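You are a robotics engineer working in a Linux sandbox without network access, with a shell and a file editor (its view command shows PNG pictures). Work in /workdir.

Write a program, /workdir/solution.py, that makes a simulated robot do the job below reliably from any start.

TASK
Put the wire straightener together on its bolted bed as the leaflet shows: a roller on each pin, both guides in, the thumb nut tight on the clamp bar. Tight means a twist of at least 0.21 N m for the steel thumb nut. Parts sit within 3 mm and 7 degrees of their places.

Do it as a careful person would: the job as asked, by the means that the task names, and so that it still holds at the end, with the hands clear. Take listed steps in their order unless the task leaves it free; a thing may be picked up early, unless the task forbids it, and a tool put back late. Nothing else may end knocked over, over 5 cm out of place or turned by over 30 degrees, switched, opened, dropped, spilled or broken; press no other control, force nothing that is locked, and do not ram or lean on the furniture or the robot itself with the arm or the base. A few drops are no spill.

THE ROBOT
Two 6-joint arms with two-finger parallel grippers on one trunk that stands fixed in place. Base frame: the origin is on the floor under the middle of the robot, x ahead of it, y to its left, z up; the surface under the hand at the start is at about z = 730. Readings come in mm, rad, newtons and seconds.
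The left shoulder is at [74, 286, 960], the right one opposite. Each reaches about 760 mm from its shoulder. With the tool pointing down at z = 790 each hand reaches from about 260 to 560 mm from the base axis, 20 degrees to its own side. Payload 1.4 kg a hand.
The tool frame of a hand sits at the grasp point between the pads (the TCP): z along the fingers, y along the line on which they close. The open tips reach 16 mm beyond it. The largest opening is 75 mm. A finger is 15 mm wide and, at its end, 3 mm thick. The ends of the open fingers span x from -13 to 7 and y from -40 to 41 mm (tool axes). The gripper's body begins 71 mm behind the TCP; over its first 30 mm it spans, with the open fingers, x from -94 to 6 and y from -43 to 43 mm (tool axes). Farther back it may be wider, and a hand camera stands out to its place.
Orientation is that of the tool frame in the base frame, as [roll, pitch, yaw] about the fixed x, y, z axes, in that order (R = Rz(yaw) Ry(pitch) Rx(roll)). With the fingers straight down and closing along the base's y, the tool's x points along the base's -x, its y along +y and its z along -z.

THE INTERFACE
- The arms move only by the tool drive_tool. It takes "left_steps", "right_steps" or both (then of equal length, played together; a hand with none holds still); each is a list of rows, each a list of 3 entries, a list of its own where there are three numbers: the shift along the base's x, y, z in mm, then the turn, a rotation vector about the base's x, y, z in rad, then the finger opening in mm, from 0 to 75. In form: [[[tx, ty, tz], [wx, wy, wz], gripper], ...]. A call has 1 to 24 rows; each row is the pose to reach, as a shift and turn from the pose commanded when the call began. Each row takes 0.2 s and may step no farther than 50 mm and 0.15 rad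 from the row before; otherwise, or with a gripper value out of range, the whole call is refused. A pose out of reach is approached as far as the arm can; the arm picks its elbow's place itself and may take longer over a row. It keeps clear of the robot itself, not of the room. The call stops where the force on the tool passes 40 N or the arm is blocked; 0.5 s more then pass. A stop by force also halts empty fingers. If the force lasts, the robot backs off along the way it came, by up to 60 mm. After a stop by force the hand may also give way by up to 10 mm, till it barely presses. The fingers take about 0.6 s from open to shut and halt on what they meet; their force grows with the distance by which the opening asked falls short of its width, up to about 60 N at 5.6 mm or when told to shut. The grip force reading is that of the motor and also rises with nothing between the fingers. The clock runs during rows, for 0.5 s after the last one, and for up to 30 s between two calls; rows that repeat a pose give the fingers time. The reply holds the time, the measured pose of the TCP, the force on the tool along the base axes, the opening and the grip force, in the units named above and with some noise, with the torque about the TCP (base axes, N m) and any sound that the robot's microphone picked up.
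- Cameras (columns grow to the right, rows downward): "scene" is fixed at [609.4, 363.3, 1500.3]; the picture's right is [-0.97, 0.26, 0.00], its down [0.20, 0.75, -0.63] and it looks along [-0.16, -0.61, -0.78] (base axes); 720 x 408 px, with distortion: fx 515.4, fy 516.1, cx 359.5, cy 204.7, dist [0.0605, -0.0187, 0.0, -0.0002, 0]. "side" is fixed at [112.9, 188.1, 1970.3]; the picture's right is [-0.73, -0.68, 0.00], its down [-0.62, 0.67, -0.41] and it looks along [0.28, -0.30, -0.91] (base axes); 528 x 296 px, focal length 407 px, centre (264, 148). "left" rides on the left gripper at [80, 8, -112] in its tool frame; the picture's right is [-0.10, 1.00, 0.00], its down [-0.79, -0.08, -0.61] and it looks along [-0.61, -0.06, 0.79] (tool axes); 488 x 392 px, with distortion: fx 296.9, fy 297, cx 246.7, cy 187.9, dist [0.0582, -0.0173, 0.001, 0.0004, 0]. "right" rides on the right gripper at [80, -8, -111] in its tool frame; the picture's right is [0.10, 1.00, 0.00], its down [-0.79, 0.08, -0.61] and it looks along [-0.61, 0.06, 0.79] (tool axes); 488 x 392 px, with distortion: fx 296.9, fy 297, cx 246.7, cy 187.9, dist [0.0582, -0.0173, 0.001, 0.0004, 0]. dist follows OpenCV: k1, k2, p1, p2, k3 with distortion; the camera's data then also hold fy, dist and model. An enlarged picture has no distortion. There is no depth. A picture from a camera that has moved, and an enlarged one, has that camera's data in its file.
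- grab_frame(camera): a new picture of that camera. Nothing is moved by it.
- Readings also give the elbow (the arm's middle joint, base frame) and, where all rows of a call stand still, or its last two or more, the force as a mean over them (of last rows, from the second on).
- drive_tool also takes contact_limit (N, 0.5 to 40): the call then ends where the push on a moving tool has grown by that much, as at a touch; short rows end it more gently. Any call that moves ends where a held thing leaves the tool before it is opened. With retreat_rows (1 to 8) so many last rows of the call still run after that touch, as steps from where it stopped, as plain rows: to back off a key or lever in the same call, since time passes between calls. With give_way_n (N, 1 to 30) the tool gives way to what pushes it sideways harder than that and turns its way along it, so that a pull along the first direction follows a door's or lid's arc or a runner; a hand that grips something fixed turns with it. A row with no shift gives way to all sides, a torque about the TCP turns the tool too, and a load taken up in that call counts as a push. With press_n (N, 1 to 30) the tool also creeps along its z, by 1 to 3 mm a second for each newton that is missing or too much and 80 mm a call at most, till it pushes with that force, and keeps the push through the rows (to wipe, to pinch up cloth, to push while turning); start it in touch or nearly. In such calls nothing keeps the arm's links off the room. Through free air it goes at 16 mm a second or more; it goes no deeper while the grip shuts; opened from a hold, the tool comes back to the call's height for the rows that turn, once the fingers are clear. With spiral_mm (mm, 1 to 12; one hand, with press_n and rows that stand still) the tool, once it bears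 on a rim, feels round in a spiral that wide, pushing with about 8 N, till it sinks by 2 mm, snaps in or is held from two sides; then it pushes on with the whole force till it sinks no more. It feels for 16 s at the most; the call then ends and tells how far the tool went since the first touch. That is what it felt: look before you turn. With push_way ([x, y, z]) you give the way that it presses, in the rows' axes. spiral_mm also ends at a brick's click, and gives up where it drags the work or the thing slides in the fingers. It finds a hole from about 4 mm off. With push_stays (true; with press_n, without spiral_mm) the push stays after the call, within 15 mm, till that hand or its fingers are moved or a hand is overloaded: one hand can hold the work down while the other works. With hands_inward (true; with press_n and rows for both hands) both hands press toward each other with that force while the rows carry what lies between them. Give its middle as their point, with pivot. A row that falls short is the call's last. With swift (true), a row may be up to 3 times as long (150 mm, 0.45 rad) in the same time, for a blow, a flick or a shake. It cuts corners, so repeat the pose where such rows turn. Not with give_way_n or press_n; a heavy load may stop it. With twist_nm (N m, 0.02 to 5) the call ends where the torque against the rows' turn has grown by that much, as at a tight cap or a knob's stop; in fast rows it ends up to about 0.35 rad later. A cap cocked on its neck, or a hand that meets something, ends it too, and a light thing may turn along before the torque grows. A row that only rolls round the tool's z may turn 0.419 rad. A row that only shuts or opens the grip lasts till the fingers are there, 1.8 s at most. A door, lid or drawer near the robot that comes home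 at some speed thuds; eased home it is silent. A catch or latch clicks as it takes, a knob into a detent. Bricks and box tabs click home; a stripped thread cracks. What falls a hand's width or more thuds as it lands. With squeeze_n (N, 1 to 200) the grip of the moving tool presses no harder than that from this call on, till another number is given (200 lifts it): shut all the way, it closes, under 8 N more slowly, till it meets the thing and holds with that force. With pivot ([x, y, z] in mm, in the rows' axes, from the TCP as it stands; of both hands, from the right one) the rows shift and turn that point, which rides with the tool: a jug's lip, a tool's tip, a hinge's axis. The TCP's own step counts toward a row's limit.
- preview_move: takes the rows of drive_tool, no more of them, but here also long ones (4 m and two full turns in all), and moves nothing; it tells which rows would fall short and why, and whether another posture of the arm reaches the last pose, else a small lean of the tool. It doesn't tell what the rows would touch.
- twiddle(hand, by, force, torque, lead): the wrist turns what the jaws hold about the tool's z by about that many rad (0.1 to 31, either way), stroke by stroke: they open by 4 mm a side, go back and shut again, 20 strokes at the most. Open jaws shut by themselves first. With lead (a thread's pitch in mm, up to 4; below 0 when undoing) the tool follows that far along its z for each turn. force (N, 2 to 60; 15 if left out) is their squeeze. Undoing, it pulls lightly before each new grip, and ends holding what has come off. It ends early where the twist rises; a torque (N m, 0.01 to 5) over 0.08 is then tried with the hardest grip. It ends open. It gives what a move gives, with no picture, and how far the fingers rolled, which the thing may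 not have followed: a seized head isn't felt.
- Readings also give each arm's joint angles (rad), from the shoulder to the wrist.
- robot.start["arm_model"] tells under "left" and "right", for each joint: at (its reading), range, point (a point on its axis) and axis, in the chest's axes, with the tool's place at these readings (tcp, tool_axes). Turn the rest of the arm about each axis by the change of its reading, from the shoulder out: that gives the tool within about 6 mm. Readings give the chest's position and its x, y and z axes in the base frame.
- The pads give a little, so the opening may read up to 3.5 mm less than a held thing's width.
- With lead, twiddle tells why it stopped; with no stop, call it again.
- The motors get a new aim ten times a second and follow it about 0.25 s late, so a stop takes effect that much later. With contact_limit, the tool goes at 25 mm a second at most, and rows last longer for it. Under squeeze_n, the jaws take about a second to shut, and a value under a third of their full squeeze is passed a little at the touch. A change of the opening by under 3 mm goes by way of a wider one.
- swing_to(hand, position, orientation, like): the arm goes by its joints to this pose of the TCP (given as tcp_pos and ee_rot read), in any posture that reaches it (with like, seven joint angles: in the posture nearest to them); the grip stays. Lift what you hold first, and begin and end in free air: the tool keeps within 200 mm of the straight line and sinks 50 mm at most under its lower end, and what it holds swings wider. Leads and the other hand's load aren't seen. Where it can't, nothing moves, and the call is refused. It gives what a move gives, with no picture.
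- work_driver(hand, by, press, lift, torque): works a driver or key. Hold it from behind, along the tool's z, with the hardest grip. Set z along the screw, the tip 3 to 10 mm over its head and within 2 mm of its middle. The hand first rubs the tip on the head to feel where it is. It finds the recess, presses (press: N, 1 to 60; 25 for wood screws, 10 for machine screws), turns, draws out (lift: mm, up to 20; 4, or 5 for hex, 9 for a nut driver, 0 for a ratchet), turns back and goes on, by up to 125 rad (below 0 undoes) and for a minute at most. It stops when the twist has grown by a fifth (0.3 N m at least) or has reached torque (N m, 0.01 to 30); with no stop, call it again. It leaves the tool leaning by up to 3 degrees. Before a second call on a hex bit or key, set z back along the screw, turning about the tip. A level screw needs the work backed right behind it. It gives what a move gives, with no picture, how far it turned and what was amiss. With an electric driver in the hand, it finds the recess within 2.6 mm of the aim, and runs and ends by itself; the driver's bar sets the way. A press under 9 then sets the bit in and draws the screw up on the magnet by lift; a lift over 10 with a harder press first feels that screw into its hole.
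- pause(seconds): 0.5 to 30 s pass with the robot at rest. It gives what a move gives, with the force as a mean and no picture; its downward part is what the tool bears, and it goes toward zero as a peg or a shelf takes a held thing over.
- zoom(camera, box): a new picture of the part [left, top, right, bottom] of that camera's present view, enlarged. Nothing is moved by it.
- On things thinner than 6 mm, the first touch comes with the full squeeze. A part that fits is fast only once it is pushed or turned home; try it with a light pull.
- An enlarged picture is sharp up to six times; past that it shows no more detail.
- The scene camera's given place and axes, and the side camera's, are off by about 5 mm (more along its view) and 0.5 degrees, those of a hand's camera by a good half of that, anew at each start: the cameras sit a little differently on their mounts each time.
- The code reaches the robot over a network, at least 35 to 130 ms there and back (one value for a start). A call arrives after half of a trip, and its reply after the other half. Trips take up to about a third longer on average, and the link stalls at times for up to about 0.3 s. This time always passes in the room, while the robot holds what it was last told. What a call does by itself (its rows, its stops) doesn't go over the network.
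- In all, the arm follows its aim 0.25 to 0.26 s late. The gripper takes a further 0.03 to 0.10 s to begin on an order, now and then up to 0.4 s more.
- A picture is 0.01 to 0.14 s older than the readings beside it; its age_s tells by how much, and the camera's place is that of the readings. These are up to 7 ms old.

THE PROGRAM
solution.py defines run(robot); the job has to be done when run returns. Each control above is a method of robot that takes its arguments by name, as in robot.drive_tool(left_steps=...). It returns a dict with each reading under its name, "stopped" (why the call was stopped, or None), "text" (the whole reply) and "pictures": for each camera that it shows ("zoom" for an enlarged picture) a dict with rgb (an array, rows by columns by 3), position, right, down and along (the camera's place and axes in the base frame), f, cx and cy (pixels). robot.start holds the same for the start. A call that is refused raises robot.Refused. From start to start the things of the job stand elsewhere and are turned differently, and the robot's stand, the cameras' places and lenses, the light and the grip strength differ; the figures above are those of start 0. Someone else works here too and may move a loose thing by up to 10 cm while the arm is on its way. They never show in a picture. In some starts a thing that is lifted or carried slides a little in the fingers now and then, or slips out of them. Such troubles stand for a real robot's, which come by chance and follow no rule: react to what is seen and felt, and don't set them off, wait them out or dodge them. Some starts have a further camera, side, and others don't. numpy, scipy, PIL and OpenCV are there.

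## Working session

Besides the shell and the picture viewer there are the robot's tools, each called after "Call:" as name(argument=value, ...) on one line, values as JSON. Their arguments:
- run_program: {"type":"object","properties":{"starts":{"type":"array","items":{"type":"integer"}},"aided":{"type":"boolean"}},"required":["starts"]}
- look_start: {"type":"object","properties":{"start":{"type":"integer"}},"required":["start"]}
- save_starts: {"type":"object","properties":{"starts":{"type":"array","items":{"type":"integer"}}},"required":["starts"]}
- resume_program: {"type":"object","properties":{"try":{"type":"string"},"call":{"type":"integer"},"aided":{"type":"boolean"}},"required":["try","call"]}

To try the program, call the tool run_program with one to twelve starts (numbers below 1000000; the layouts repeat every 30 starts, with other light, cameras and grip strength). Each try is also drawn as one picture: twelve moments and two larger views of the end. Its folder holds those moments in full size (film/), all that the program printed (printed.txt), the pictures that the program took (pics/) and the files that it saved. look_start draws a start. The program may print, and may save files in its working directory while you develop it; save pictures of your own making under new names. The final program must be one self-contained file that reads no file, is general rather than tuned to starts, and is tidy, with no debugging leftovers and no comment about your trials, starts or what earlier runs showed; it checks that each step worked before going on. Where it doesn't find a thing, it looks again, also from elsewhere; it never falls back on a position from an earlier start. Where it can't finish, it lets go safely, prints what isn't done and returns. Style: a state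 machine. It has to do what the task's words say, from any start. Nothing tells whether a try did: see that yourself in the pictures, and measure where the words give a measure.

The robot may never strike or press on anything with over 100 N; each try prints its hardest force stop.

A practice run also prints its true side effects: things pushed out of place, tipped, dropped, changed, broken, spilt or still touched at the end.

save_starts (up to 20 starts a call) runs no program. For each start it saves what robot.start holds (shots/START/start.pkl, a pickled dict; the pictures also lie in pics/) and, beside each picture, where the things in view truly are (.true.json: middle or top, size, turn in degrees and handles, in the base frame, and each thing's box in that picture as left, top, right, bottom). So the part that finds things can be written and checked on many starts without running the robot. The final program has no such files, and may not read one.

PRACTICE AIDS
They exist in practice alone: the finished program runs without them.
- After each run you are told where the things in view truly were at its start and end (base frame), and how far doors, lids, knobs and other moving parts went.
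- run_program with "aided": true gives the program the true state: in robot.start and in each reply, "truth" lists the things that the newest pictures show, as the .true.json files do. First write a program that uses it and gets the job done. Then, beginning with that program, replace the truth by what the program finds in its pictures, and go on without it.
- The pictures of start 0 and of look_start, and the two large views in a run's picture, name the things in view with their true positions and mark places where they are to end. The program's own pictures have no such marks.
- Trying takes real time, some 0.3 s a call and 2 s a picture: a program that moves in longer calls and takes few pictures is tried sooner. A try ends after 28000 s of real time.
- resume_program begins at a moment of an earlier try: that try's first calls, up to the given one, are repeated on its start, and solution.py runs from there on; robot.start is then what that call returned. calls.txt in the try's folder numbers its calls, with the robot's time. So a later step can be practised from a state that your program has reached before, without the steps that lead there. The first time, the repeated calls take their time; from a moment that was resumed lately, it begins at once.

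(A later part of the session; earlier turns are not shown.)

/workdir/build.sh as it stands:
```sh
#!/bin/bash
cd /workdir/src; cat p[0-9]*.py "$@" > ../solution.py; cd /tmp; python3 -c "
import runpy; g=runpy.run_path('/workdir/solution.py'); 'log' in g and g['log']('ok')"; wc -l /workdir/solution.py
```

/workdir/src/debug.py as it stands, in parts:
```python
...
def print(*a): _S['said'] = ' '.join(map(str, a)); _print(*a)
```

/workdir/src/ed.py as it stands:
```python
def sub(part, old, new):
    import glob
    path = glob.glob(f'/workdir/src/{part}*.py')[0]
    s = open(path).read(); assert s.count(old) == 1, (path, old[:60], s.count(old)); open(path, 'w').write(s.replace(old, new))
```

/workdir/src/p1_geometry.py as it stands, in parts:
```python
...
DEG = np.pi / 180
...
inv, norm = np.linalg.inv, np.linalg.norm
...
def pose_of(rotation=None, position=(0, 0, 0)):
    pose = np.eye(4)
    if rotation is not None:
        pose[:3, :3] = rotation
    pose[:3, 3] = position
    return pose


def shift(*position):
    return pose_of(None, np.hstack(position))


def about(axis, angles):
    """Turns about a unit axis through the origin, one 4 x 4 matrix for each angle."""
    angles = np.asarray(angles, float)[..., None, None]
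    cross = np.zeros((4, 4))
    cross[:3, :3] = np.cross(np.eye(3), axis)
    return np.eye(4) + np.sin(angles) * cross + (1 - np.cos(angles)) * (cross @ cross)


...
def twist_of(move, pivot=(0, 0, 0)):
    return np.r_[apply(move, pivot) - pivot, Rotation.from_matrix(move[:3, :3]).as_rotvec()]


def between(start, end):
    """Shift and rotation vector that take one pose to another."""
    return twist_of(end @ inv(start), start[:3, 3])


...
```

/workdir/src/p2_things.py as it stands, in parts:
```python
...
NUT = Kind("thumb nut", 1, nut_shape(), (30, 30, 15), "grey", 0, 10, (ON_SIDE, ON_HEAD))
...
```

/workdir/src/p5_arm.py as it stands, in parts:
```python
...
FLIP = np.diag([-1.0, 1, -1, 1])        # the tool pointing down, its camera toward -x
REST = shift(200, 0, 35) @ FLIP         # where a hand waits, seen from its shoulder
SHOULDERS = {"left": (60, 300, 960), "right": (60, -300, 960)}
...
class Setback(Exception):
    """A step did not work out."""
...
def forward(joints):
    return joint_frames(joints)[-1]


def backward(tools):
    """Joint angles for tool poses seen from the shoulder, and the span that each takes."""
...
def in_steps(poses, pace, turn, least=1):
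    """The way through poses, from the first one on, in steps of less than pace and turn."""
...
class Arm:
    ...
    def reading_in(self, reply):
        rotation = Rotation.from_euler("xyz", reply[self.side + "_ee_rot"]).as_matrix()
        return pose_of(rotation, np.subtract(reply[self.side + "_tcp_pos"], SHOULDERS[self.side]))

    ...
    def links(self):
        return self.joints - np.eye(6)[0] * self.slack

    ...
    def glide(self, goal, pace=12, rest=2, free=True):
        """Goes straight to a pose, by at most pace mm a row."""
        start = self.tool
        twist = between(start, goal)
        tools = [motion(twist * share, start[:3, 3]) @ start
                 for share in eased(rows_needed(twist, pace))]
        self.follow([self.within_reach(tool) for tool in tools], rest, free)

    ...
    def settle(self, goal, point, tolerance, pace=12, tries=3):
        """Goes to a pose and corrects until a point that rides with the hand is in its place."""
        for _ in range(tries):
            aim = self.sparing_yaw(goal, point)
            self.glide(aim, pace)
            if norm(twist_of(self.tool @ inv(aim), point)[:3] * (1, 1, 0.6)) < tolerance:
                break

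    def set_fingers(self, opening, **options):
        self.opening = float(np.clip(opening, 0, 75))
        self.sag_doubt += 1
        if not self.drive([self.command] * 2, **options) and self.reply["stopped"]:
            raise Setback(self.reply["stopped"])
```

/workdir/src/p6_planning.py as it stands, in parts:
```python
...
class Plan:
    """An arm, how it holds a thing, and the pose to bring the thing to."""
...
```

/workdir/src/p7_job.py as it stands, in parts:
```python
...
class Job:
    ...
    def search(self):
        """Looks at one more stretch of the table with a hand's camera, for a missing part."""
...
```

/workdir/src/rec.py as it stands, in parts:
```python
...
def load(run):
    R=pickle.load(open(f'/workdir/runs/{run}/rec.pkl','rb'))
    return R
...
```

```bash
cd /workdir; cut -c1-210 runs/041_start27/printed.txt
```

```text
base1 B [ 0.72 -0.29  0.1 ] [ 0.06 -0.58 -0.59] joints [-0.11 -0.77  1.34 -1.14  0.09  0.48]
base1 A [ 2.24 -0.47  0.  ] [-0.13 -0.21 -0.29] joints [-0.01  0.29 -0.3  -0.22 -0.09  0.28]
base2 B [2.52 3.91 0.1 ] [-0.01 -0.8  -0.53] joints [ 0.41 -0.47  0.74 -1.07  0.02  0.94]
base2 A [ 2.64  0.53 -1.1 ] [-0.16 -0.38 -0.4 ] joints [ 0.22  0.17  0.03 -0.6  -0.1   0.62]
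   HALT stopped in row 1 (right hand): the force on the tool changed by as much as was asked; the commanded pose now lies on the row's line, as far along as the tool got | time_s: 14.9 / left_tcp_pos: [320.3, 9
   hold after halt [-0.1 -0.   0. ] [-0.  0. -0.] joints [-0.   -0.02  0.02  0.    0.   -0.  ]
soft halt B [-0.08 -1.09  2.3 ] [ 0.07 -0.41 -0.18] joints [-0.17 -0.73  0.78 -0.46  0.09  0.01]
soft halt A [ 0.94  0.13 -2.1 ] [ 0.03 -0.01  0.17] joints [ 0.08  0.17  0.32 -0.5   0.03 -0.09]
   SWING 0.8999999999999986 None time_s: 23.5 / left_tcp_pos: [320.3, 94.6, 966.7] / left_ee_rot: [-3.128, 0.002, 3.133] / left_wrist_force: [0.2, -0.2, 0.8] / left_moment: [-0.01, -0.01, -0.01] / left_opening:
   swung [ 1.04 -0.37 -1.5 ] [-0.09  0.02  0.05] joints [ 0.03  0.22  0.14 -0.37 -0.09 -0.03]
after swing B [ 1.22 -0.19  2.6 ] [ 0.   -0.52 -0.53] joints [-0.07 -0.35 -0.01 -0.15  0.03  0.46]
after swing A [ 4.44 -1.17 -1.3 ] [-0.14 -0.27 -0.29] joints [-0.08  0.72 -0.4  -0.61 -0.09  0.21]
   HALT stopped in row 5 (right hand): the force on the tool changed by as much as was asked; the commanded pose now lies on the row's line, as far along as the tool got | time_s: 39.1 / left_tcp_pos: [320.3, 9
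   at [ 452.6  -26.2 -212.7]
   hold after halt [-0.   0.3  0.1] [-0.03 -0.51  0.11] joints [ 0.05 -0.7   1.29 -1.1  -0.   -0.07]
table halt B [2.72 2.21 0.  ] [ 0.38 -1.   -0.3 ] joints [ 0.1  -0.68  1.13 -1.43  0.43  0.4 ]
table halt A [ 3.64  1.23 -2.2 ] [ 0.19 -1.08  0.06] joints [ 0.18 -0.22  0.53 -1.34  0.38  0.13]
   SWING 0.7999999999999972 None time_s: 50.8 / left_tcp_pos: [320.3, 94.6, 966.7] / left_ee_rot: [-3.128, 0.002, 3.133] / left_wrist_force: [-0.1, 0.2, -0.2] / left_moment: [-0.01, 0.04, 0.01] / left_opening: 
   swung [ 1.14  1.53 -0.8 ] [ 0.13 -0.43  0.11] joints [ 0.28 -0.18  0.28 -0.49  0.2   0.17]
after swing B [2.32 1.91 1.9 ] [ 0.22 -0.7  -0.7 ] joints [ 0.09 -0.25 -0.07 -0.37  0.25  0.79]
after swing A [ 1.34  2.03 -0.6 ] [ 0.21 -0.33 -0.29] joints [ 0.29 -0.06  0.14 -0.37  0.26  0.58]
   HALT None | time_s: 60.9 / left_tcp_pos: [320.3, 94.7, 966.7] / left_ee_rot: [-3.128, 0.002, 3.133] / left_wrist_force: [0.2, -0.1, 0.4] / left_moment: [-0.01, 0.04, -0.01] / left_opening: 74.9 / left_grasp_
   hold after halt [-1.2  0.4 -0.1] [ 0.01  0.17 -0.  ] joints [ 0.04 -0.55  1.15 -0.43  0.    0.04]
reach halt B [4.02 1.41 2.4 ] [-0.09 -1.2  -0.13] joints [ 0.18 -0.43  0.06 -0.84 -0.03  0.31]
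reach halt A [ 4.64 -0.27  1.3 ] [-0.08 -0.63  0.11] joints [ 0.12  0.45 -0.8  -0.28  0.03  0.01]
   SWING 0.7999999999999972 None time_s: 73.5 / left_tcp_pos: [320.3, 94.7, 966.7] / left_ee_rot: [-3.128, 0.002, 3.133] / left_wrist_force: [1.0, -0.4, 0.0] / left_moment: [-0.01, 0.02, 0.02] / left_opening: 7
   swung [0.72 0.41 1.5 ] [ 0.   -0.57 -0.13] joints [ 0.03 -0.75  0.98 -0.8   0.03  0.16]
after swing at B B [2.42 0.21 0.7 ] [ 0.05 -0.81 -0.53] joints [-0.04 -0.42  0.5  -0.89  0.08  0.49]
after swing at B A [1.44 0.23 1.8 ] [-0.1  -0.39 -0.18] joints [ 0.1  -0.04 -0.44  0.08 -0.04  0.28]
```

```bash
cd /workdir; sed -n 215,340p runs/038_start27/calls.txt | awk '{printf "%s:%s:%s  ", $1,$2,substr($4,1,1)} END {print ""}' | fold -w 200; ls runs/038_start27/pics | grep png | tr '\n' ' ' | fold -w 200; echo; grep -h "TEXT" runs/0{28,29,3}*/log.txt | grep -i reach | cut -c1-330 | sort -k4 | awk 'NR%6==1' | head -8
```

```text
215:402.3:d  216:403.5:d  217:408.8:d  218:410.8:d  219:410.9:g  220:411.1:z  221:411.2:z  222:411.4:z  223:411.5:z  224:422.0:d  225:426.2:d  226:426.3:z  227:430.6:d  228:430.7:z  229:434.4:d  230:4
34.5:z  231:436.9:d  232:437.0:z  233:438.5:d  234:440.2:d  235:441.4:d  236:443.2:d  237:446.5:d  238:446.6:g  239:446.8:z  240:448.1:d  241:448.3:g  242:449.8:d  243:451.4:d  244:453.5:d  245:453.6:
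g  246:455.1:d  247:460.5:d  248:462.4:d  249:464.0:d  250:465.3:d  251:466.5:d  252:466.6:g  253:466.8:z  254:472.7:d  255:477.3:d  256:482.9:d  257:484.5:d  258:486.1:d  259:486.2:g  260:488.1:d  26
1:489.4:d  262:490.6:d  263:490.7:g  264:490.9:z  265:492.4:d  266:493.9:d  267:495.3:d  268:496.5:d  269:502.1:d  270:504.5:d  271:505.7:d  272:511.3:d  273:513.5:d  274:515.3:d  275:517.4:d  276:519
.4:d  277:521.1:d  278:525.6:d  279:526.8:d  280:527.8:d  281:529.7:d  282:534.1:d  283:539.2:d  284:539.3:g  285:539.4:z  286:539.6:z  287:539.7:z  288:539.9:z  289:540.1:g  290:540.3:z  291:545.7:d 
 292:550.6:d  293:552.1:d  294:553.1:d  295:554.5:d  296:556.6:d  297:557.6:d  298:558.6:d  299:559.9:d  300:562.2:d  301:563.2:d  302:564.3:d  303:565.5:d  304:569.6:d  305:574.6:d  306:574.7:g  307:
574.9:z  308:575.0:z  309:575.1:z  310:575.3:z  311:575.5:g  312:575.7:z  313:580.8:d  314:581.6:d  315:582.6:d  316:583.7:d  317:584.9:d  318:586.6:d  319:591.6:d  320:591.7:g  321:591.9:z  322:592.0
:z  323:592.2:z  324:592.3:z  325:600.4:g  326:600.6:z  327:605.7:d  328:610.0:d  329:610.1:g  330:610.3:z  331:616.1:d  332:617.1:d  333:619.1:d  334:619.3:g  335:621.6:d  336:623.8:d  337:626.3:d  3
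38:626.4:g  339:626.6:z  340:628.9:d  
000_left.png 000_right.png 000_scene.png 000_side.png 001_scene.png 002_zoom.png 006_left.png 008_left.png 011_left.png 013_left.png 016_left.png 022_right.png 024_right.png 027_right.png 029_right.pn
g 032_right.png 036_scene.png 037_zoom.png 038_zoom.png 039_zoom.png 040_zoom.png 041_zoom.png 047_zoom.png 049_zoom.png 062_scene.png 063_zoom.png 064_zoom.png 065_zoom.png 066_zoom.png 070_zoom.png 
073_zoom.png 078_zoom.png 081_zoom.png 085_zoom.png 087_zoom.png 091_zoom.png 093_zoom.png 103_right.png 104_zoom.png 106_right.png 111_right.png 113_right.png 116_zoom.png 118_right.png 122_right.png
 124_right.png 129_right.png 130_zoom.png 132_right.png 133_zoom.png 136_right.png 137_zoom.png 140_right.png 150_right.png 151_zoom.png 153_zoom.png 156_zoom.png 163_right.png 164_zoom.png 167_right.
png 171_right.png 173_right.png 175_right.png 181_right.png 182_zoom.png 184_zoom.png 186_zoom.png 197_right.png 198_zoom.png 201_right.png 205_right.png 213_right.png 214_zoom.png 216_right.png 217_z
oom.png 219_right.png 220_zoom.png 226_scene.png 227_zoom.png 228_zoom.png 229_zoom.png 230_zoom.png 233_zoom.png 236_zoom.png 238_zoom.png 240_zoom.png 253_scene.png 254_zoom.png 255_zoom.png 256_zoo
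m.png 257_zoom.png 260_zoom.png 262_zoom.png 265_zoom.png 267_zoom.png 273_left.png 274_zoom.png 276_left.png 280_left.png 288_left.png 289_zoom.png 296_right.png 300_right.png 301_zoom.png 322_scene.
png 323_zoom.png 324_zoom.png 325_zoom.png 326_zoom.png 327_right.png 328_zoom.png 345_scene.png 346_zoom.png 347_zoom.png 348_zoom.png 349_zoom.png 350_right.png 351_zoom.png 359_scene.png 360_zoom.p
ng 361_zoom.png 362_zoom.png 363_zoom.png 364_right.png 365_zoom.png 368_right.png 369_zoom.png 373_right.png 378_right.png 379_zoom.png 391_scene.png 392_zoom.png 393_zoom.png 394_zoom.png 395_zoom.p
ng 396_right.png 397_zoom.png 400_right.png 401_zoom.png 405_right.png 417_scene.png 418_zoom.png 419_zoom.png 420_zoom.png 421_zoom.png 422_right.png 423_zoom.png 426_right.png 427_zoom.png 441_scene
.png 442_zoom.png 443_zoom.png 444_zoom.png 445_zoom.png 446_right.png 447_zoom.png 450_right.png 451_zoom.png 455_right.png 
 511 1303.8   TEXT left hand out of reach, approached as far as the arm can: row 16 (row 16: the arm would meet the robot's body; short by 6.0 mm and 0.087 rad)
 112  211.6   TEXT right hand out of reach, approached as far as the arm can: row 1 (row 1: the arm would meet the robot's body; short by 6.0 mm and 0.0 rad)
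```

```bash
cd /workdir; python3 - <<'EOF'
import json,glob,numpy as np
np.set_printoptions(precision=0,suppress=True)
fs=sorted(glob.glob('runs/038_start27/pics/*.json'))
print(json.load(open(fs[-1])))
EOF
```

```text
{'position': [514.6, -134.9, 865.8], 'right': [-0.9042, -0.4181, 0.0877], 'down': [-0.2168, 0.626, 0.7491], 'along': [-0.3682, 0.6583, -0.6567], 'f': 296.9, 'cx': 246.7, 'cy': 187.9, 'fy': 297.0, 'dist': [0.0582, -0.0173, 0.001, 0.0004, 0], 'model': 'radial', 'age_s': 0.022}
```

```bash
cd /workdir; sed -n 30,62p runs/038_start27/calls.txt | awk '{printf "%s:%s:%s  ", $1,$2,substr($4,1,1)} END {print ""}' | fold -w 200
cat > src/x_halt2.py <<'EOF'


def run(robot):
    np.set_printoptions(precision=1, suppress=True, linewidth=200)
    print(robot.start.get("stopped"), robot.start["text"][:150].replace("\n", " / "))
    print(robot.start["right_tcp_pos"], robot.start["right_ee_rot"], np.array(robot.start["right_joint angles"]) / DEG, robot.start["right_opening"])
    def read(r):
        return pose_of(Rotation.from_euler("xyz", r["right_ee_rot"]).as_matrix(), np.subtract(r["right_tcp_pos"], SHOULDERS["right"]))
    S = dict(c=read(robot.start))
    A = about(Z, -10 * DEG) @ REST
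    B = about(Z, 20 * DEG) @ shift(455, 0, -90) @ FLIP
    def raw(aim, **o):
        rows = in_steps([S['c'], aim], 40, 0.14)
        rows += rows[-1:] * 2
        tw = [between(S['c'], r) for r in rows]
        r = robot.drive_tool(right_steps=[[t[:3].tolist(), t[3:].tolist(), 75] for t in tw], **o)
        m = read(r); S['c'] = aim
        if r["stopped"] or "out of reach" in r["text"]:
            print("   HALT", r["text"][:200].replace("\n", " / ")); S['c'] = m
        return m
    def rep(tag, aim):
        m = raw(aim); t = between(aim, m); print(tag, t[:3], t[3:] / DEG, 'joints', (backward(m)[0] - backward(aim)[0]) / DEG)
    rep("hold", S['c']); rep("up", shift(0, 0, 60) @ S['c']); rep("A", A); rep("B", B); rep("A", A)
EOF
./build.sh x_halt2.py
```

```text
30:59.0:z  31:59.1:z  32:59.2:z  33:61.2:z  34:75.8:d  35:81.2:d  36:82.1:d  37:82.2:z  38:84.8:d  39:84.9:z  40:86.2:d  41:87.7:d  42:88.9:d  43:90.8:d  44:93.2:d  45:94.4:d  46:95.7:d  47:101.1:d  4
8:106.2:d  49:106.3:g  50:106.4:z  51:106.5:z  52:106.7:z  53:106.8:z  54:121.0:d  55:124.6:d  56:124.8:z  57:129.0:d  58:129.2:z  59:137.1:d  60:138.7:d  61:143.2:d  62:143.3:z  
2633 /workdir/solution.py
```

Call:
resume_program(try="038_start27", call=44, aided=true)

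```text
start 27: the program ran to its end; ended at 106 s after 5 calls; force stops 0; side effects: none; picture: runs/042_start27/film.png
truly, at the start (base frame, mm): slide block middle [503.0, 178.0, 738.0], turned -164.0 degrees; axle pin middle [397.0, -191.0, 763.0], turned -94.0 degrees; grooved roller middle [448.0, -372.0, 737.0], turned 18.0 degrees; axle pin middle [435.0, -193.0, 763.0], turned -94.0 degrees; grooved roller middle [573.0, -276.0, 737.0], turned 157.0 degrees; axle pin middle [473.0, -196.0, 763.0], turned -94.0 degrees; grooved roller middle [322.0, -160.0, 737.0], turned 51.0 degrees; axle pin middle [511.0, -198.0, 763.0], turned -94.0 degrees; grooved roller middle [267.0, -228.0, 737.0], turned 161.0 degrees; axle pin middle [549.0, -200.0, 763.0], turned -94.0 degrees; grooved roller middle [302.0, -331.0, 737.0], turned 71.0 degrees; wire guide middle [183.0, -45.0, 748.0], turned 136.0 degrees; wire guide middle [343.0, -6.0, 748.0], turned -74.0 degrees; clamp bar middle [268.0, 6.0, 736.0], turned 170.0 degrees; steel thumb nut middle [320.0, -389.0, 737.0], turned -113.0 degrees; copper reel middle [340.0, 295.0, 740.0], turned -90.0 degrees
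truly, at the end (base frame, mm): slide block middle [492.0, 164.0, 738.0], turned -166.0 degrees; axle pin middle [397.0, -191.0, 763.0], turned -94.0 degrees; grooved roller middle [448.0, -372.0, 737.0], turned 18.0 degrees; axle pin middle [435.0, -193.0, 763.0], turned -94.0 degrees; grooved roller middle [573.0, -276.0, 737.0], turned 157.0 degrees; axle pin middle [473.0, -196.0, 763.0], turned -94.0 degrees; grooved roller middle [322.0, -160.0, 737.0], turned 51.0 degrees; axle pin middle [511.0, -198.0, 763.0], turned -94.0 degrees; grooved roller middle [267.0, -228.0, 737.0], turned 161.0 degrees; axle pin middle [549.0, -200.0, 763.0], turned -94.0 degrees; grooved roller middle [302.0, -331.0, 737.0], turned 71.0 degrees; wire guide middle [183.0, -45.0, 748.0], turned 136.0 degrees; wire guide middle [343.0, -6.0, 748.0], turned -74.0 degrees; clamp bar middle [268.0, 6.0, 736.0], turned 170.0 degrees; steel thumb nut middle [320.0, -389.0, 737.0], turned -113.0 degrees; brown reel box inner wall middle [218.0, 530.0, 731.0], turned to -0.0 degrees (shut 90.0, open 0.0)
truly, parts that move: brown reel box inner wall turns from 90 (shut) to 0 (open) degrees: -0 at the start, -0 to -0 on the way, -0 at the end
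stopped in row 9 (right hand): the held thing left the tool; the commanded pose is now the measured one time_s: 93.2 / left_tcp_pos: [52.3, 516.2, 992.9] / left_ee_rot: [-3.141, 0.056, -1.562] / left_wrist_force: [0.1, -0.6, -0.2] / left_moment: [0.04, 0.02, -0.
[511.7, 126.9, 861.4] [-3.059, 0.709, -2.537] [ 46.   61.3   0.   45.5  33.8 102.    8.8] 0.1
hold [-1.3 -2.9 -5.3] [-0.3  0.3 -1.3] joints [ 0.  -0.1  1.2 -0.5 -0.8  1.1]
up [3.4 0.6 0.5] [ 0.9 -0.9 -1.4] joints [-0.  -1.1  2.7 -2.5 -0.9  1.1]
A [ 4.3 -3.5 -3.9] [-1.8 -0.5 -1.9] joints [ 0.2  0.3  0.5 -1.5 -1.7  2.1]
B [ 1.8 -1.6 -1.1] [-1.  -1.3 -2. ] joints [ 0.1 -1.2  2.3 -2.  -1.4  2. ]
A [ 3.3 -2.7 -3.7] [-1.8 -0.2 -2.1] joints [ 0.3  0.4  0.4 -1.3 -1.7  2.4]
```

```bash
cd /workdir; python3 - <<'EOF'
import re,glob,numpy as np
for what in ('travel','glide'):
    out=[]
    for f in sorted(glob.glob('runs/03[0-9]_*/log.txt')):
        for l in open(f):
            m=re.search(what+r' (\w) \((.*?)\) miss \[(.*?)\|(.*?)\].* gap ([\d.]+)',l)
            if m:
                v=np.array(m[3].split(),float); w=np.array(m[4].split(),float)
                out.append((np.linalg.norm(v),np.linalg.norm(w),f[5:-8],l.strip()[:170]))
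    d=np.array([o[0] for o in out]); r=np.array([o[1] for o in out])
    print(what,len(d),np.percentile(d,[50,90,99,99.9,100]).round(1),np.percentile(r,[50,90,99,99.9,100]).round(1))
    for o in sorted(out,reverse=True)[:10]: print('  ',o[2],o[3])
EOF
grep -n "shunned" src/p6*.py; sed -n 1,110p src/p6*.py
```

```text
travel 1681 [ 2.1  4.   8.3 16.  23.3] [0.4 0.8 2.3 4.7 6.8]
   030_start14 635 1126.3   travel r (-34.7 -338.7 87.1 yaw 80 lean 56.0) miss [21.8 4.4 -7.1 | 1.9 -2.8 2.7] F [ 0.8  0.  -0.4] gap 26.8
   035_start49 70  147.2   travel l (2.8 22.0 97.7 yaw -90 lean 20.1) miss [-5.7 13.3 -7.9 | 3.8 0.3 0.1] F [ 0.7 -0.6 -3.7] gap 44.5
   030_start19 46   92.6   travel l (2.8 20.5 96.8 yaw -90 lean 20.1) miss [-7.0 11.6 -8.1 | 3.4 1.3 0.4] F [ 1.2 -0.6 -2.8] gap 44.2
   031_start13 52  104.2   travel l (-203.0 176.9 94.4 yaw 45 lean 24.6) miss [-8.3 -9.6 -8.7 | -3.8 2.9 0.1] F [-0.7  0.6 -3.9] gap 44.3
   034_start49 44   94.8   travel l (2.9 21.0 96.4 yaw -90 lean 20.5) miss [-5.2 12.0 -7.9 | 3.9 0.9 0.1] F [-0.1  0.3 -3.2] gap 44.5
   036_start37 62  136.0   travel l (2.8 6.8 96.5 yaw 90 lean 50.1) miss [-1.4 10.8 -10.2 | 3.8 0.7 1.6] F [ 2.7 -1.6 -5.4] gap 43.8
   031_start19 47   94.3   travel l (2.8 21.6 97.5 yaw -90 lean 19.8) miss [-5.1 12.0 -7.1 | 3.5 1.1 0.6] F [-3.2  1.3 -3.6] gap 44.4
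   032_start49 77  197.2   travel l (2.9 22.4 97.0 yaw -90 lean 20.0) miss [-4.0 11.9 -7.2 | 3.9 0.8 0.1] F [-1.4 -0.5 -3.3] gap 44.3
   031_start13 88  168.7   travel l (2.8 15.5 96.2 yaw -90 lean 35.5) miss [3.3 9.3 -10.5 | 4.5 -0.9 0.8] F [-6.   2.2 -4.4] gap 44.3
   031_start13 44   86.9   travel l (-2.4 8.2 95.5 yaw -90 lean 25.8) miss [-8.5 4.0 -8.5 | 2.3 2.0 -0.1] F [-0.1  1.4 -4. ] gap 44.3
glide 4167 [ 1.6  3.5  8.1 17.  21.4] [0.2 0.6 1.8 3.2 5.1]
   030_start14 44   84.8   glide r (-92.9 193.6 97.7 yaw -127 lean 45.4) miss [-7.6 -10.3 -17.1 | -2.6 2.2 -0.1] F [-0.5  0.2 -7. ] gap 43.7
   031_start13 43   83.9   glide l (-64.1 205.2 96.2 yaw -128 lean 25.1) miss [19.0 4.1 -8.7 | 1.1 -5.0 -0.2] F [-3.8  0.3 -5.2] gap 44.3
   039_start27 43   90.1   glide r (33.9 200.6 95.0 yaw -165 lean 50.1) miss [-7.0 -5.9 -15.4 | -2.3 2.2 0.3] F [ 0.3  0.1 -6.5] gap 44.0
   031_start16 61  119.6   glide r (-176.8 180.1 95.5 yaw -150 lean 53.2) miss [-7.3 -8.8 -13.1 | -2.5 1.9 0.3] F [-0.8 -0.2 -6.6] gap 44.1
   031_start15 90  188.0   glide r (-184.6 55.4 96.6 yaw -151 lean 45.0) miss [-8.4 -9.1 -12.0 | -2.0 2.1 0.1] F [ 0.6 -0.7 -7.2] gap 43.8
   036_start37 43   90.4   glide l (81.6 175.5 98.5 yaw 175 lean 34.6) miss [-9.7 1.0 -12.7 | 0.5 2.4 -0.2] F [ 0.2  0.4 -7.1] gap 43.9
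   035_start46 64  127.7   glide r (-173.8 180.1 96.0 yaw -150 lean 53.2) miss [-8.2 -4.9 -12.3 | -2.2 2.3 0.5] F [ 0.5  0.9 -6.6] gap 43.7
   030_start18 61  114.6   glide r (-173.6 147.6 98.9 yaw -150 lean 45.0) miss [-6.7 -6.9 -11.6 | -2.1 1.8 0.5] F [ 0.7  0.4 -6.3] gap 43.8
   031_start13 91  170.9   glide l (2.9 15.3 65.7 yaw -90 lean 35.3) miss [-1.0 7.5 -9.3 | 3.3 0.1 0.8] F [ 2.   0.5 -4. ] gap 44.3
   034_start49 42   86.0   glide l (-173.4 131.6 96.9 yaw 103 lean 20.1) miss [4.8 -8.6 -6.6 | -2.0 -0.9 0.1] F [ 0.6 -0.8 -6. ] gap 44.5
123:    for tool in arm.shunned:


# ---------------------------------------------------------------------------- planning

CARRY_HEIGHT = 70                       # nothing on the table or the bed stands taller
PINCH = np.array([2, 0, 10.5])          # where the pads take a thing, in the tool frame
FINGERTIP = np.array([(FINGER_FRONT, 0, 16), (-4.4, 0, 16), (-27.6, 0, -12.45)])
FINGER_SKIN = np.vstack([np.minimum(solid.skin(step), (99, 99, FINGERTIP[0, 2]))
                         for solid, step in zip(FINGER, (5, 9, 14, 22))])
BODY_SKIN = np.vstack([solid.skin(22) for solid in HAND_BODY]
                      + [solid.skin(11) for solid in CAMERA_BODY])
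PICK_ROOM, RELEASE_ROOM = 8, 6          # how much wider than a thing the fingers open round it
AZIMUTHS, TILTS = np.arange(0, 360, 10) * DEG, np.r_[-45:51:5, 53, 56] * DEG
ARMS_APART = 200
SHOULDER_ROOM = 76                      # how far a hand has to keep from a shoulder's axis
CAMERA_TIP = np.array([(103, -20, -122, 1), (103, 20, -122, 1)])


def hand_points(opening):
    finger = FINGER_SKIN + (0, opening / 2, 0)
    return np.vstack([finger, finger * (1, -1, 1), BODY_SKIN])


def facing(azimuth, tilt):
    """The hand with its fingers leaning by tilt toward an azimuth, closing level."""
    return about(Z, azimuth) @ about(Y, -np.asarray(tilt)) @ FLIP


class Room:
    """What stands round the table, by a view of the scene and the robot's base frame."""

    def __init__(self, scene, base):
        self.scene, self.base, self.easel = scene, base, find_easel(scene)
        self.shoulders = apply(base, list(SHOULDERS.values()))
        self.stand = cuboid((-300, STAND_FRONT + 1), (-600, 600), (0, STAND_TOP + 5)).moved(base)
        self.near_edge, self.right_edge = table_edges(scene, self.stand)
        self.wall_y = self.right_edge - 8
        wall = cuboid((-900, 900), (self.wall_y - 300, self.wall_y), (-100, 900))
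        wedge = np.vstack([LEAFLET - 4 * X, LEAFLET[:2] + 300 * X])
        self.leaflet = Solid(wedge * (1, 1.02, 1.03)).moved(self.easel)
        self.stand.berth, self.leaflet.berth = 11, 6
        self.solids = [wall, self.stand, self.leaflet]

    def on_table(self, points, rim=0):
        feet = points * (1, 1, 0) + 12 * Z
        return ((points[..., 0] > self.near_edge + rim) & (points[..., 1] > self.right_edge + rim)
                & (self.leaflet.distance(feet) > -8) & (self.stand.distance(feet) > -20))

    def shows_table(self, view, pixels):
        """Which pixels of a view have the table behind them, and not what stands round it."""
        points = view.ground(pixels)
        return self.on_table(points, 2) & ~hidden(view.eye, points + Z, self.solids)

    def way_out(self, points, margin):
        """The shift that takes points up over the table, and clear of what stands round it."""
        up = max(0, CARRY_HEIGHT + margin - points[:, 2].min()) * Z
        aside = max(0, self.wall_y + 6 + margin - points[:, 1].min()) * Y
        ahead = max(0, 16 + margin - self.stand.distance(points + up).min()) * self.base[:3, 0]
        for shoulder in self.shoulders:
            spokes = (points + aside + ahead - shoulder) * (1, 1, 0)
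            lack = max(0, SHOULDER_ROOM + 8 - norm(spokes, axis=1).min())
            ahead = ahead + lack * spokes.mean(0) / norm(spokes.mean(0))
        x, y, z = apply(inv(self.easel), points + up).T
        depth, half, height = LEAFLET[2]
        beyond = np.minimum(x - z * depth / height, 3 * (half - abs(y))) + 16 + margin
        return up + aside + ahead - max(0, beyond.max()) * self.easel[:3, 0]


def leeway(points):
    """How far points in the tool frame may be off: the more, the farther from the pads."""
    return 0.3 + 0.045 * np.maximum(0, norm(points[..., ::2] - PINCH[::2], axis=-1) - 12)


def crowding(tools, opening, solids):
    """A cost for how near the hand comes to solids at each pose; infinite where it meets one."""
    points = hand_points(opening)
    margins = leeway(points)
    placed = np.einsum("nij,pj->npi", tools[:, :3, :3], points) + tools[:, None, :3, 3]
    over_table = (placed[..., 2] - margins).min(1, where=points[:, 2] < -20, initial=99)
    cost = np.where((over_table < 0) | (placed[..., 2].min(1) < 0), np.inf, np.exp(-over_table / 3))
    for solid in solids:
        reach = 4 + 4 * solid.berth
        low, high = solid.corners.min(0) - reach, solid.corners.max(0) + reach
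        if not len(tools) or (tools[:, :3, 3].min(0) - high).max() > 220 \
                or (low - tools[:, :3, 3].max(0)).max() > 220:
            continue
        poses, close = np.nonzero(placed[..., 2] < high[2])
        near = placed[poses, close]
        inside = ((near > low) & (near < high)).all(1)
        clear = np.full(len(tools), 99.0)
        np.minimum.at(clear, poses[inside], solid.distance(near[inside]) - margins[close[inside]])
        tight = np.flatnonzero((clear >= 0) & (clear < 12))
        peaks = solid.corners[solid.corners[:, 2] > solid.corners[:, 2].max() - 0.5]
        peaks = (peaks[::1 + len(peaks) // 9] - tools[tight, None, :3, 3]) @ tools[tight, :3, :3]
        from_peaks = (hand_distance(peaks, opening) - leeway(peaks)).min(1)
        clear[tight] = np.minimum(clear[tight], from_peaks)
        nearness = solid.berth / 2 * np.exp(-np.maximum(clear, 0) / solid.berth)
        cost += np.where(clear < 0, np.inf, nearness)
    return cost


def elbow_room(arm, tools):
    """How far, seen from above, an arm keeps at each pose from the other, which makes way."""
    wrist, shoulder = (tools @ (-FLANGE[0], 0, -FLANGE[1], 1))[..., :2], arm.shoulder[:2, 3]
    start, end = apply(arm.other.rests[-1] @ inv(REST), [(-90, 0, 0), (245, 0, 0)])[:, :2]
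    way = end - start
    points = np.array([shoulder + share * (wrist - shoulder) for share in (0.7, 0.85, 1)]) - start
    return norm(points - np.clip(points @ way / (way @ way), 0, 1)[..., None] * way, axis=-1).min(0)
```

```bash
cd /workdir/src; cat ed.py; python3 - <<'EOF'
from ed import sub
sub('p5', '''FRICTION = np.array([0.08''', '''WIDEST_MISS = 12                        # of an empty hand, at the end of a move through free air
FRICTION = np.array([0.08''')
sub('p5', '''                self.command, self.command_known = forward(self.joints + self.sag), False
''', '''                self.command = self.reading_in(self.reply)
                self.doubt_command()
''')
sub('p5', '''    def drive(self, aims, **options):''', '''    def doubt_command(self):
        """Has the next moves measure the commanded pose anew, and after that the sag."""
        self.command_known, self.sag, self.sag_doubt = False, np.zeros(6), 9.0

    def drive(self, aims, **options):''')
sub('p5', '''            self.command, self.command_known = forward(aims[-1] + self.links - links[-1]), True
''', '''            self.command = forward(aims[-1] + self.links - links[-1])
''')
sub('p5', '''                     for leg, place in zip(legs, places)])

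''', '''                     for leg, place in zip(legs, places)])
        if not len(self.load):
            self.arrive(ends[1])

    def arrive(self, goal):
        """Sees to it that the empty hand has got to a pose in free air."""
        for _ in range(3):
            if norm(between(self.tool, goal)[:3]) < WIDEST_MISS:
                self.command_known = True
                return
            self.doubt_command()
            self.glide(goal)
        raise Setback(f"the {self.side} hand does not get where it is sent")

''')
sub('p7', '''        self.tight = False
        self.setbacks =''', '''        self.tight = False
        self.tightenings = collections.Counter()    # how often each arm has begun on the nut
        self.setbacks =''')
sub('p7', '''            merit = high - low - 2 * abs(tilt) + 30 * DEG * (arm is self.plan.arm)
''', '''            merit = high - low - 2 * abs(tilt) + 30 * DEG * (arm is self.plan.arm)
            merit -= 90 * DEG * self.tightenings[arm]
''')
sub('p7', '''        self.plan = Plan(0, arm, NUT.size[0], grip, seat.pose, nut, seat)
''', '''        self.plan = Plan(0, arm, NUT.size[0], grip, seat.pose, nut, seat)
        self.tightenings[arm] += 1
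''')
sub('p7', '''                arm.settle(ready, nut.at, 2)
            arm.set_fingers(0, squeeze_n=50)
''', '''                arm.settle(ready, nut.at, 2)
            if norm(twist_of(arm.tool @ inv(ready), nut.at)[:3]) > 7:
                raise Setback("the hand does not get round the thumb nut")
            arm.set_fingers(0, squeeze_n=50)
''')
EOF
diff <(cat ../old/src_037/p*.py) <(cat p*.py)
cd /workdir; python3 - <<'EOF'
import re,glob,numpy as np
out=[]
for f in sorted(glob.glob('runs/03[0-9]_*/log.txt')):
    st=None; prev=None
    for l in open(f):
        m=re.match(r'\s*\d+\s+[\d.]+ ([A-Z_]+) cpu',l)
        if m: st=m[1]
        m=re.search(r'travel (\w) \((.*?)\) miss \[(.*?)\|(.*?)\].* gap ([\d.]+)',l)
        if m and st!='CARRY':
            v=np.array(m[3].split(),float); out.append((np.linalg.norm(v),st,f[5:-8],l.strip()[:170]))
d=np.array([o[0] for o in out]); print(len(d),np.percentile(d,[50,90,99,99.9,100]).round(1))
for o in sorted(out,reverse=True)[:8]: print('  ',*o[1:])
out=[]
for f in sorted(glob.glob('runs/03[0-9]_*/log.txt')):
    st=None; prev=None
    for l in open(f):
        m=re.match(r'\s*\d+\s+[\d.]+ ([A-Z_]+) cpu',l)
        if m: st=m[1]
        if st=='TIGHTEN':
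            m=re.search(r'glide (\w) \((.*?)\) miss \[(.*?)\|',l)
            if m: prev=(np.linalg.norm(np.array(m[3].split(),float)),f[5:-8],l.strip()[:150])
            if 'fingers 0' in l and prev: out.append(prev); prev=None
for o in sorted(out,reverse=True)[:5]: print('  ',*o)
EOF
```

```text
def sub(part, old, new):
    import glob
    path = glob.glob(f'/workdir/src/{part}*.py')[0]
    s = open(path).read(); assert s.count(old) == 1, (path, old[:60], s.count(old)); open(path, 'w').write(s.replace(old, new))
985a986
> WIDEST_MISS = 12                        # of an empty hand, at the end of a move through free air
1168a1170,1173
>     def doubt_command(self):
>         """Has the next moves measure the commanded pose anew, and after that the sag."""
>         self.command_known, self.sag, self.sag_doubt = False, np.zeros(6), 9.0
> 
1178c1183,1184
<                 self.command, self.command_known = forward(self.joints + self.sag), False
---
>                 self.command = self.reading_in(self.reply)
>                 self.doubt_command()
1208c1214
<             self.command, self.command_known = forward(aims[-1] + self.links - links[-1]), True
---
>             self.command = forward(aims[-1] + self.links - links[-1])
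1247a1254,1265
>         if not len(self.load):
>             self.arrive(ends[1])
> 
>     def arrive(self, goal):
>         """Sees to it that the empty hand has got to a pose in free air."""
>         for _ in range(3):
>             if norm(between(self.tool, goal)[:3]) < WIDEST_MISS:
>                 self.command_known = True
>                 return
>             self.doubt_command()
>             self.glide(goal)
>         raise Setback(f"the {self.side} hand does not get where it is sent")
1706a1725
>         self.tightenings = collections.Counter()    # how often each arm has begun on the nut
2509a2529
>             merit -= 90 * DEG * self.tightenings[arm]
2518a2539
>         self.tightenings[arm] += 1
2530a2552,2553
>             if norm(twist_of(arm.tool @ inv(ready), nut.at)[:3]) > 7:
>                 raise Setback("the hand does not get round the thumb nut")
1326 [ 2.   3.7  6.5 10.3 23.3]
   APPROACH 030_start14 635 1126.3   travel r (-34.7 -338.7 87.1 yaw 80 lean 56.0) miss [21.8 4.4 -7.1 | 1.9 -2.8 2.7] F [ 0.8  0.  -0.4] gap 26.8
   APPROACH 031_start13 35   74.6   travel l (-62.4 217.0 86.4 yaw -128 lean 25.0) miss [9.8 1.9 -4.1 | 0.0 -3.1 -0.6] F [-6.9 -0.4 -0.8] gap 52.0
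   SEARCH 032_start32 70  135.6   travel r (-8.9 -123.6 126.9 yaw -161 lean 5.0) miss [0.4 9.3 0.9 | 0.6 -0.5 -0.3] F [-5.  -1.7 -0.7] gap 74.9
   CHECK 031_start13 107  194.5   travel l (-24.6 52.1 117.4 yaw 118 lean 25.0) miss [3.8 -4.8 6.1 | -1.5 -1.0 -0.2] F [-3.4  1.5 -0.6] gap 74.7
   CALIBRATE 036_start37 24   50.5   travel r (-125.0 -45.8 125.4 yaw -135 lean 49.7) miss [-4.6 -1.0 -6.2 | -0.2 1.2 0.6] F [-0.3 -0.3 -2.1] gap 75.0
   APPROACH 036_start37 53  117.3   travel l (-208.8 112.7 85.6 yaw -120 lean 50.0) miss [-7.1 2.1 -0.6 | 2.0 5.1 -4.1] F [-1.6  2.   0. ] gap 52.0
   CHECK 035_start46 108  198.8   travel l (-34.8 61.5 117.4 yaw 115 lean 25.0) miss [0.9 -3.0 6.5 | -0.8 -0.8 -0.3] F [-2.5  1.7  0.5] gap 74.8
   CALIBRATE 030_start18 16   32.8   travel r (-111.4 -58.8 158.2 yaw -152 lean 30.0) miss [-1.9 6.4 2.6 | 1.0 0.2 0.3] F [-1.7 -1.7  0.3] gap 75.0
   7.1449282711585 031_start19 358  718.8   glide r (38.2 -0.7 60.8 yaw -75 lean 14.6) miss [-4.2 -3.5 -4.6 | -0.8 0.8 -0.0] F [ 4.6  3.  -0.1] gap 40.8
   7.0611613775638915 035_start31 128  203.7   glide r (38.8 -2.7 67.4 yaw -74 lean 25.8) miss [-1.9 -2.0 -6.5 | -0.5 0.3 -0.0] F [-1.  -0.3 -1.3] gap 41.3
   6.457553716385176 036_start33 265  526.7   glide r (37.6 -3.4 61.6 yaw -95 lean 29.6) miss [3.7 2.0 4.9 | 0.5 -0.9 0.2] F [-1.9 -1.1 -0.8] gap 41.5
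   5.934644049983116 036_start37 199  352.3   glide l (31.2 -2.5 65.1 yaw -160 lean 53.1) miss [-2.3 2.8 -4.7 | 0.7 0.5 0.2] F [ 3.9 -4.8 -1.8] gap 41.5
   4.57493169347915 034_start32 165  269.4   glide r (37.7 -3.5 66.0 yaw -96 lean 30.1) miss [-3.2 -1.3 -3.0 | -0.3 0.7 -0.2] F [-4.  -1.3  0.7] gap 40.5
```

```bash
cd /workdir; grep -n "STOPPED\|TEXT" runs/030_start14/log.txt | cut -c1-200 | head; awk '$1>=625 && $1<=645' runs/030_start14/log.txt | cut -c1-170 | head -30; echo; grep -n "STOPPED\|TEXT" runs/031_start19/log.txt runs/035_start31/log.txt runs/036_start33/log.txt| cut -c1-200 | head;  awk '$1>=122 && $1<=131' runs/035_start31/log.txt | cut -c1-170; echo;  awk '$1>=352 && $1<=361' runs/031_start19/log.txt | cut -c1-170
```

```text
 625 1089.5   travel r (-11.9 -79.1 168.1 yaw -117 lean 29.0) miss [-0.5 -2.1 -2.6 | -0.3 -0.2 -0.3] F [5.6 1.1 0.2] gap 74.6
 626 1089.5   BOTH guide z 44 axis z 1.00 x 0 -> 0.06 (23.8 -4.1 44.1 yaw 165 lean 0.0)
 626 1089.5   BOTH guide z 27 axis z 1.00 x 0 -> 0.03 (24.9 13.2 27.4 yaw 90 lean 0.0)
 626 1089.5   BOTH guide z 18 axis z 1.00 x 0 -> 0.06 (48.9 -16.4 18.0 yaw 44 lean 0.0)
 626 1089.5   BOTH guide z 34 axis z 0.00 x 0 -> 0.29 (27.9 16.6 33.9 yaw 70 lean 90.0)
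 626 1089.5   BOTH guide z 17 axis z 0.00 x 0 -> 0.00 (45.9 1.9 17.4 yaw -90 lean 90.0)
 626 1089.5   BOTH guide z 8 axis z 0.00 x 0 -> 0.00 (57.2 -19.9 8.1 yaw -1 lean 90.0)
 626 1089.5   BOTH guide z 43 axis z 0.00 x 1 -> 0.23 (26.4 7.6 42.8 yaw 111 lean 90.0)
 626 1089.5   BOTH guide z 30 axis z 0.00 x 1 -> 0.09 (22.6 -2.8 30.4 yaw 27 lean 90.0)
 626 1089.5   BOTH guide z 14 axis z 0.00 x 1 -> 0.00 (56.5 -4.3 14.5 yaw -160 lean 90.0)
 626 1089.5   BOTH guide z 5 axis z 0.00 x 1 -> 0.00 (62.8 -10.0 5.0 yaw -18 lean 90.0)
 626 1089.5   BOTH guide z 36 axis z 0.97 x 0 -> 0.19 (18.0 17.2 28.0 yaw 72 lean 24.7)
 626 1089.5   BOTH guide z 25 axis z 0.97 x 0 -> 0.00 (53.0 -9.8 28.1 yaw -109 lean 32.8)
 626 1089.5   BOTH guide z 26 axis z -0.26 x 0 -> 0.10 (41.3 -16.8 23.2 yaw 91 lean 64.2)
 626 1089.5   BOTH guide z 15 axis z -0.26 x 0 -> 0.03 (29.6 -27.9 15.0 yaw 3 lean 66.5)
 626 1089.5   BOTH guide z 31 axis z -0.26 x 1 -> 0.20 (12.8 -27.7 64.6 yaw 50 lean 83.0)
 626 1089.5   BOTH guide z 23 axis z -0.26 x 1 -> 0.00 (42.6 -21.8 25.3 yaw 10 lean 55.8)
 626 1089.5   BOTH guide z 12 axis z -0.26 x 1 -> 0.00 (41.1 -24.3 9.2 yaw -37 lean 55.5)
 626 1089.5   CONFIRMED
 626 1089.5 CHOOSE cpu 195
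 626 1089.5 SEARCH cpu 195
 627 1104.7   travel r (63.2 -262.1 232.6 yaw -178 lean 35.0) miss [0.9 0.2 1.4 | 0.0 -0.3 0.5] F [ 2.1 -0.5  0.8] gap 74.6
 628 1104.7   leads missing guide
 628 1104.7 CHOOSE cpu 198
 628 1104.7 SEARCH cpu 198
 629 1110.0   travel r (-28.9 -315.9 146.4 yaw 176 lean 11.0) miss [-1.5 -0.1 0.0 | -0.1 0.4 -0.3] F [-5.7  0.6 -0.1] gap 74.6
 630 1110.0   leads gui -23,-420,17 0.72; gui 224,-259,18 0.60; missing guide
 630 1110.0 CHOOSE cpu 201
 630 1110.0 CONFIRM cpu 201
 631 1116.2   travel r (-91.8 -336.2 151.3 yaw 129 lean 29.0) miss [2.3 1.6 0.3 | 0.1 -0.1 0.3] F [ 3.9 -1.4 -0.7] gap 74.6

 122  198.3   glide r (38.8 -2.6 68.5 yaw -74 lean 25.2) miss [-7.3 -2.8 5.0 | -0.5 1.7 -0.1] F [-5.7 -3.4 14.3] gap 40.9
 123  199.7   glide r (38.8 -2.6 68.5 yaw -74 lean 25.2) miss [-7.6 -2.5 4.3 | -0.4 1.7 -0.1] F [-7.2 -4.7 18.6] gap 40.8
 124  199.7   camera pic 125 wide False sup 0.68 shown 0.47 [1.9 -0.9 4.7 | 0.1 -0.0 -0.0] sd [0.5 0.3 0.4 | 0.1 0.2 0.1]
 125  199.7   fit NUT pic 126 sup 0.76 shown 0.95 [0.4 -0.7 -1.1 | -0.4 -0.0 0.0] sd [0.1 0.2 0.1 | 0.2 0.2 1.0]
 126  201.3   glide r (38.8 -2.7 67.4 yaw -74 lean 25.8) miss [3.3 1.9 -5.5 | 0.4 -0.6 -0.0] F [0.2 0.5 0.3] gap 41.3
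 127  202.5   glide r (38.8 -2.7 67.4 yaw -74 lean 25.8) miss [1.8 -0.1 -4.0 | -0.1 -0.3 -0.0] F [-3.7 -1.8 -1.2] gap 41.3
 128  203.7   glide r (38.8 -2.7 67.4 yaw -74 lean 25.8) miss [-1.9 -2.0 -6.5 | -0.5 0.3 -0.0] F [-1.  -0.3 -1.3] gap 41.3
 129  205.1   fingers 0 -> 28.6 44.7 N, hand moved [1.8 1.2 4.3 | 0.2 -0.2 0.0]
 131  212.7   NUT 75..-75 z 52.5 Mz 0.02 [0.8 -0.4 -2.2 | -0.5 -0.0 0.4] gap 28.5 truth [49.1 17.3 52. ] yaw -85 tilt 0

 352  706.7   NUT -50..-75 z 46.2 Mz 0.03 [0.9 -0.9 -0.9 | -0.3 -0.2 0.4] gap 28.3 truth [25.9  9.1 46. ] yaw 61 tilt 0
 353  707.9   fingers 41 -> 40.8 0.1 N, hand moved [-1.2 1.2 0.6 | -0.1 0.2 -0.2]
 356  716.5   glide r (38.2 -0.7 60.8 yaw -75 lean 14.6) miss [2.2 2.7 2.4 | 0.6 -0.3 0.0] F [ 1.9  2.2 -0.4] gap 40.8
 357  717.6   glide r (38.2 -0.7 60.8 yaw -75 lean 14.6) miss [2.4 2.9 2.9 | 0.7 -0.5 0.1] F [ 2.3  1.1 -0.5] gap 40.8
 358  718.8   glide r (38.2 -0.7 60.8 yaw -75 lean 14.6) miss [-4.2 -3.5 -4.6 | -0.8 0.8 -0.0] F [ 4.6  3.  -0.1] gap 40.8
 359  720.2   fingers 0 -> 28.2 45.8 N, hand moved [3.6 1.8 3.4 | 0.4 -0.8 0.0]
 360  722.2   NUT 75..50 z 46.1 Mz 0.07 [0.0 -2.0 -0.5 | -0.3 0.1 0.2] gap 28.2 truth [25.9  9.1 46. ] yaw 36 tilt 0
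 361  724.2   NUT 50..25 z 46.0 Mz 0.03 [-0.3 -1.2 -0.7 | -0.4 0.3 0.3] gap 28.2 truth [25.9  9.1 46. ] yaw 12 tilt 0
```

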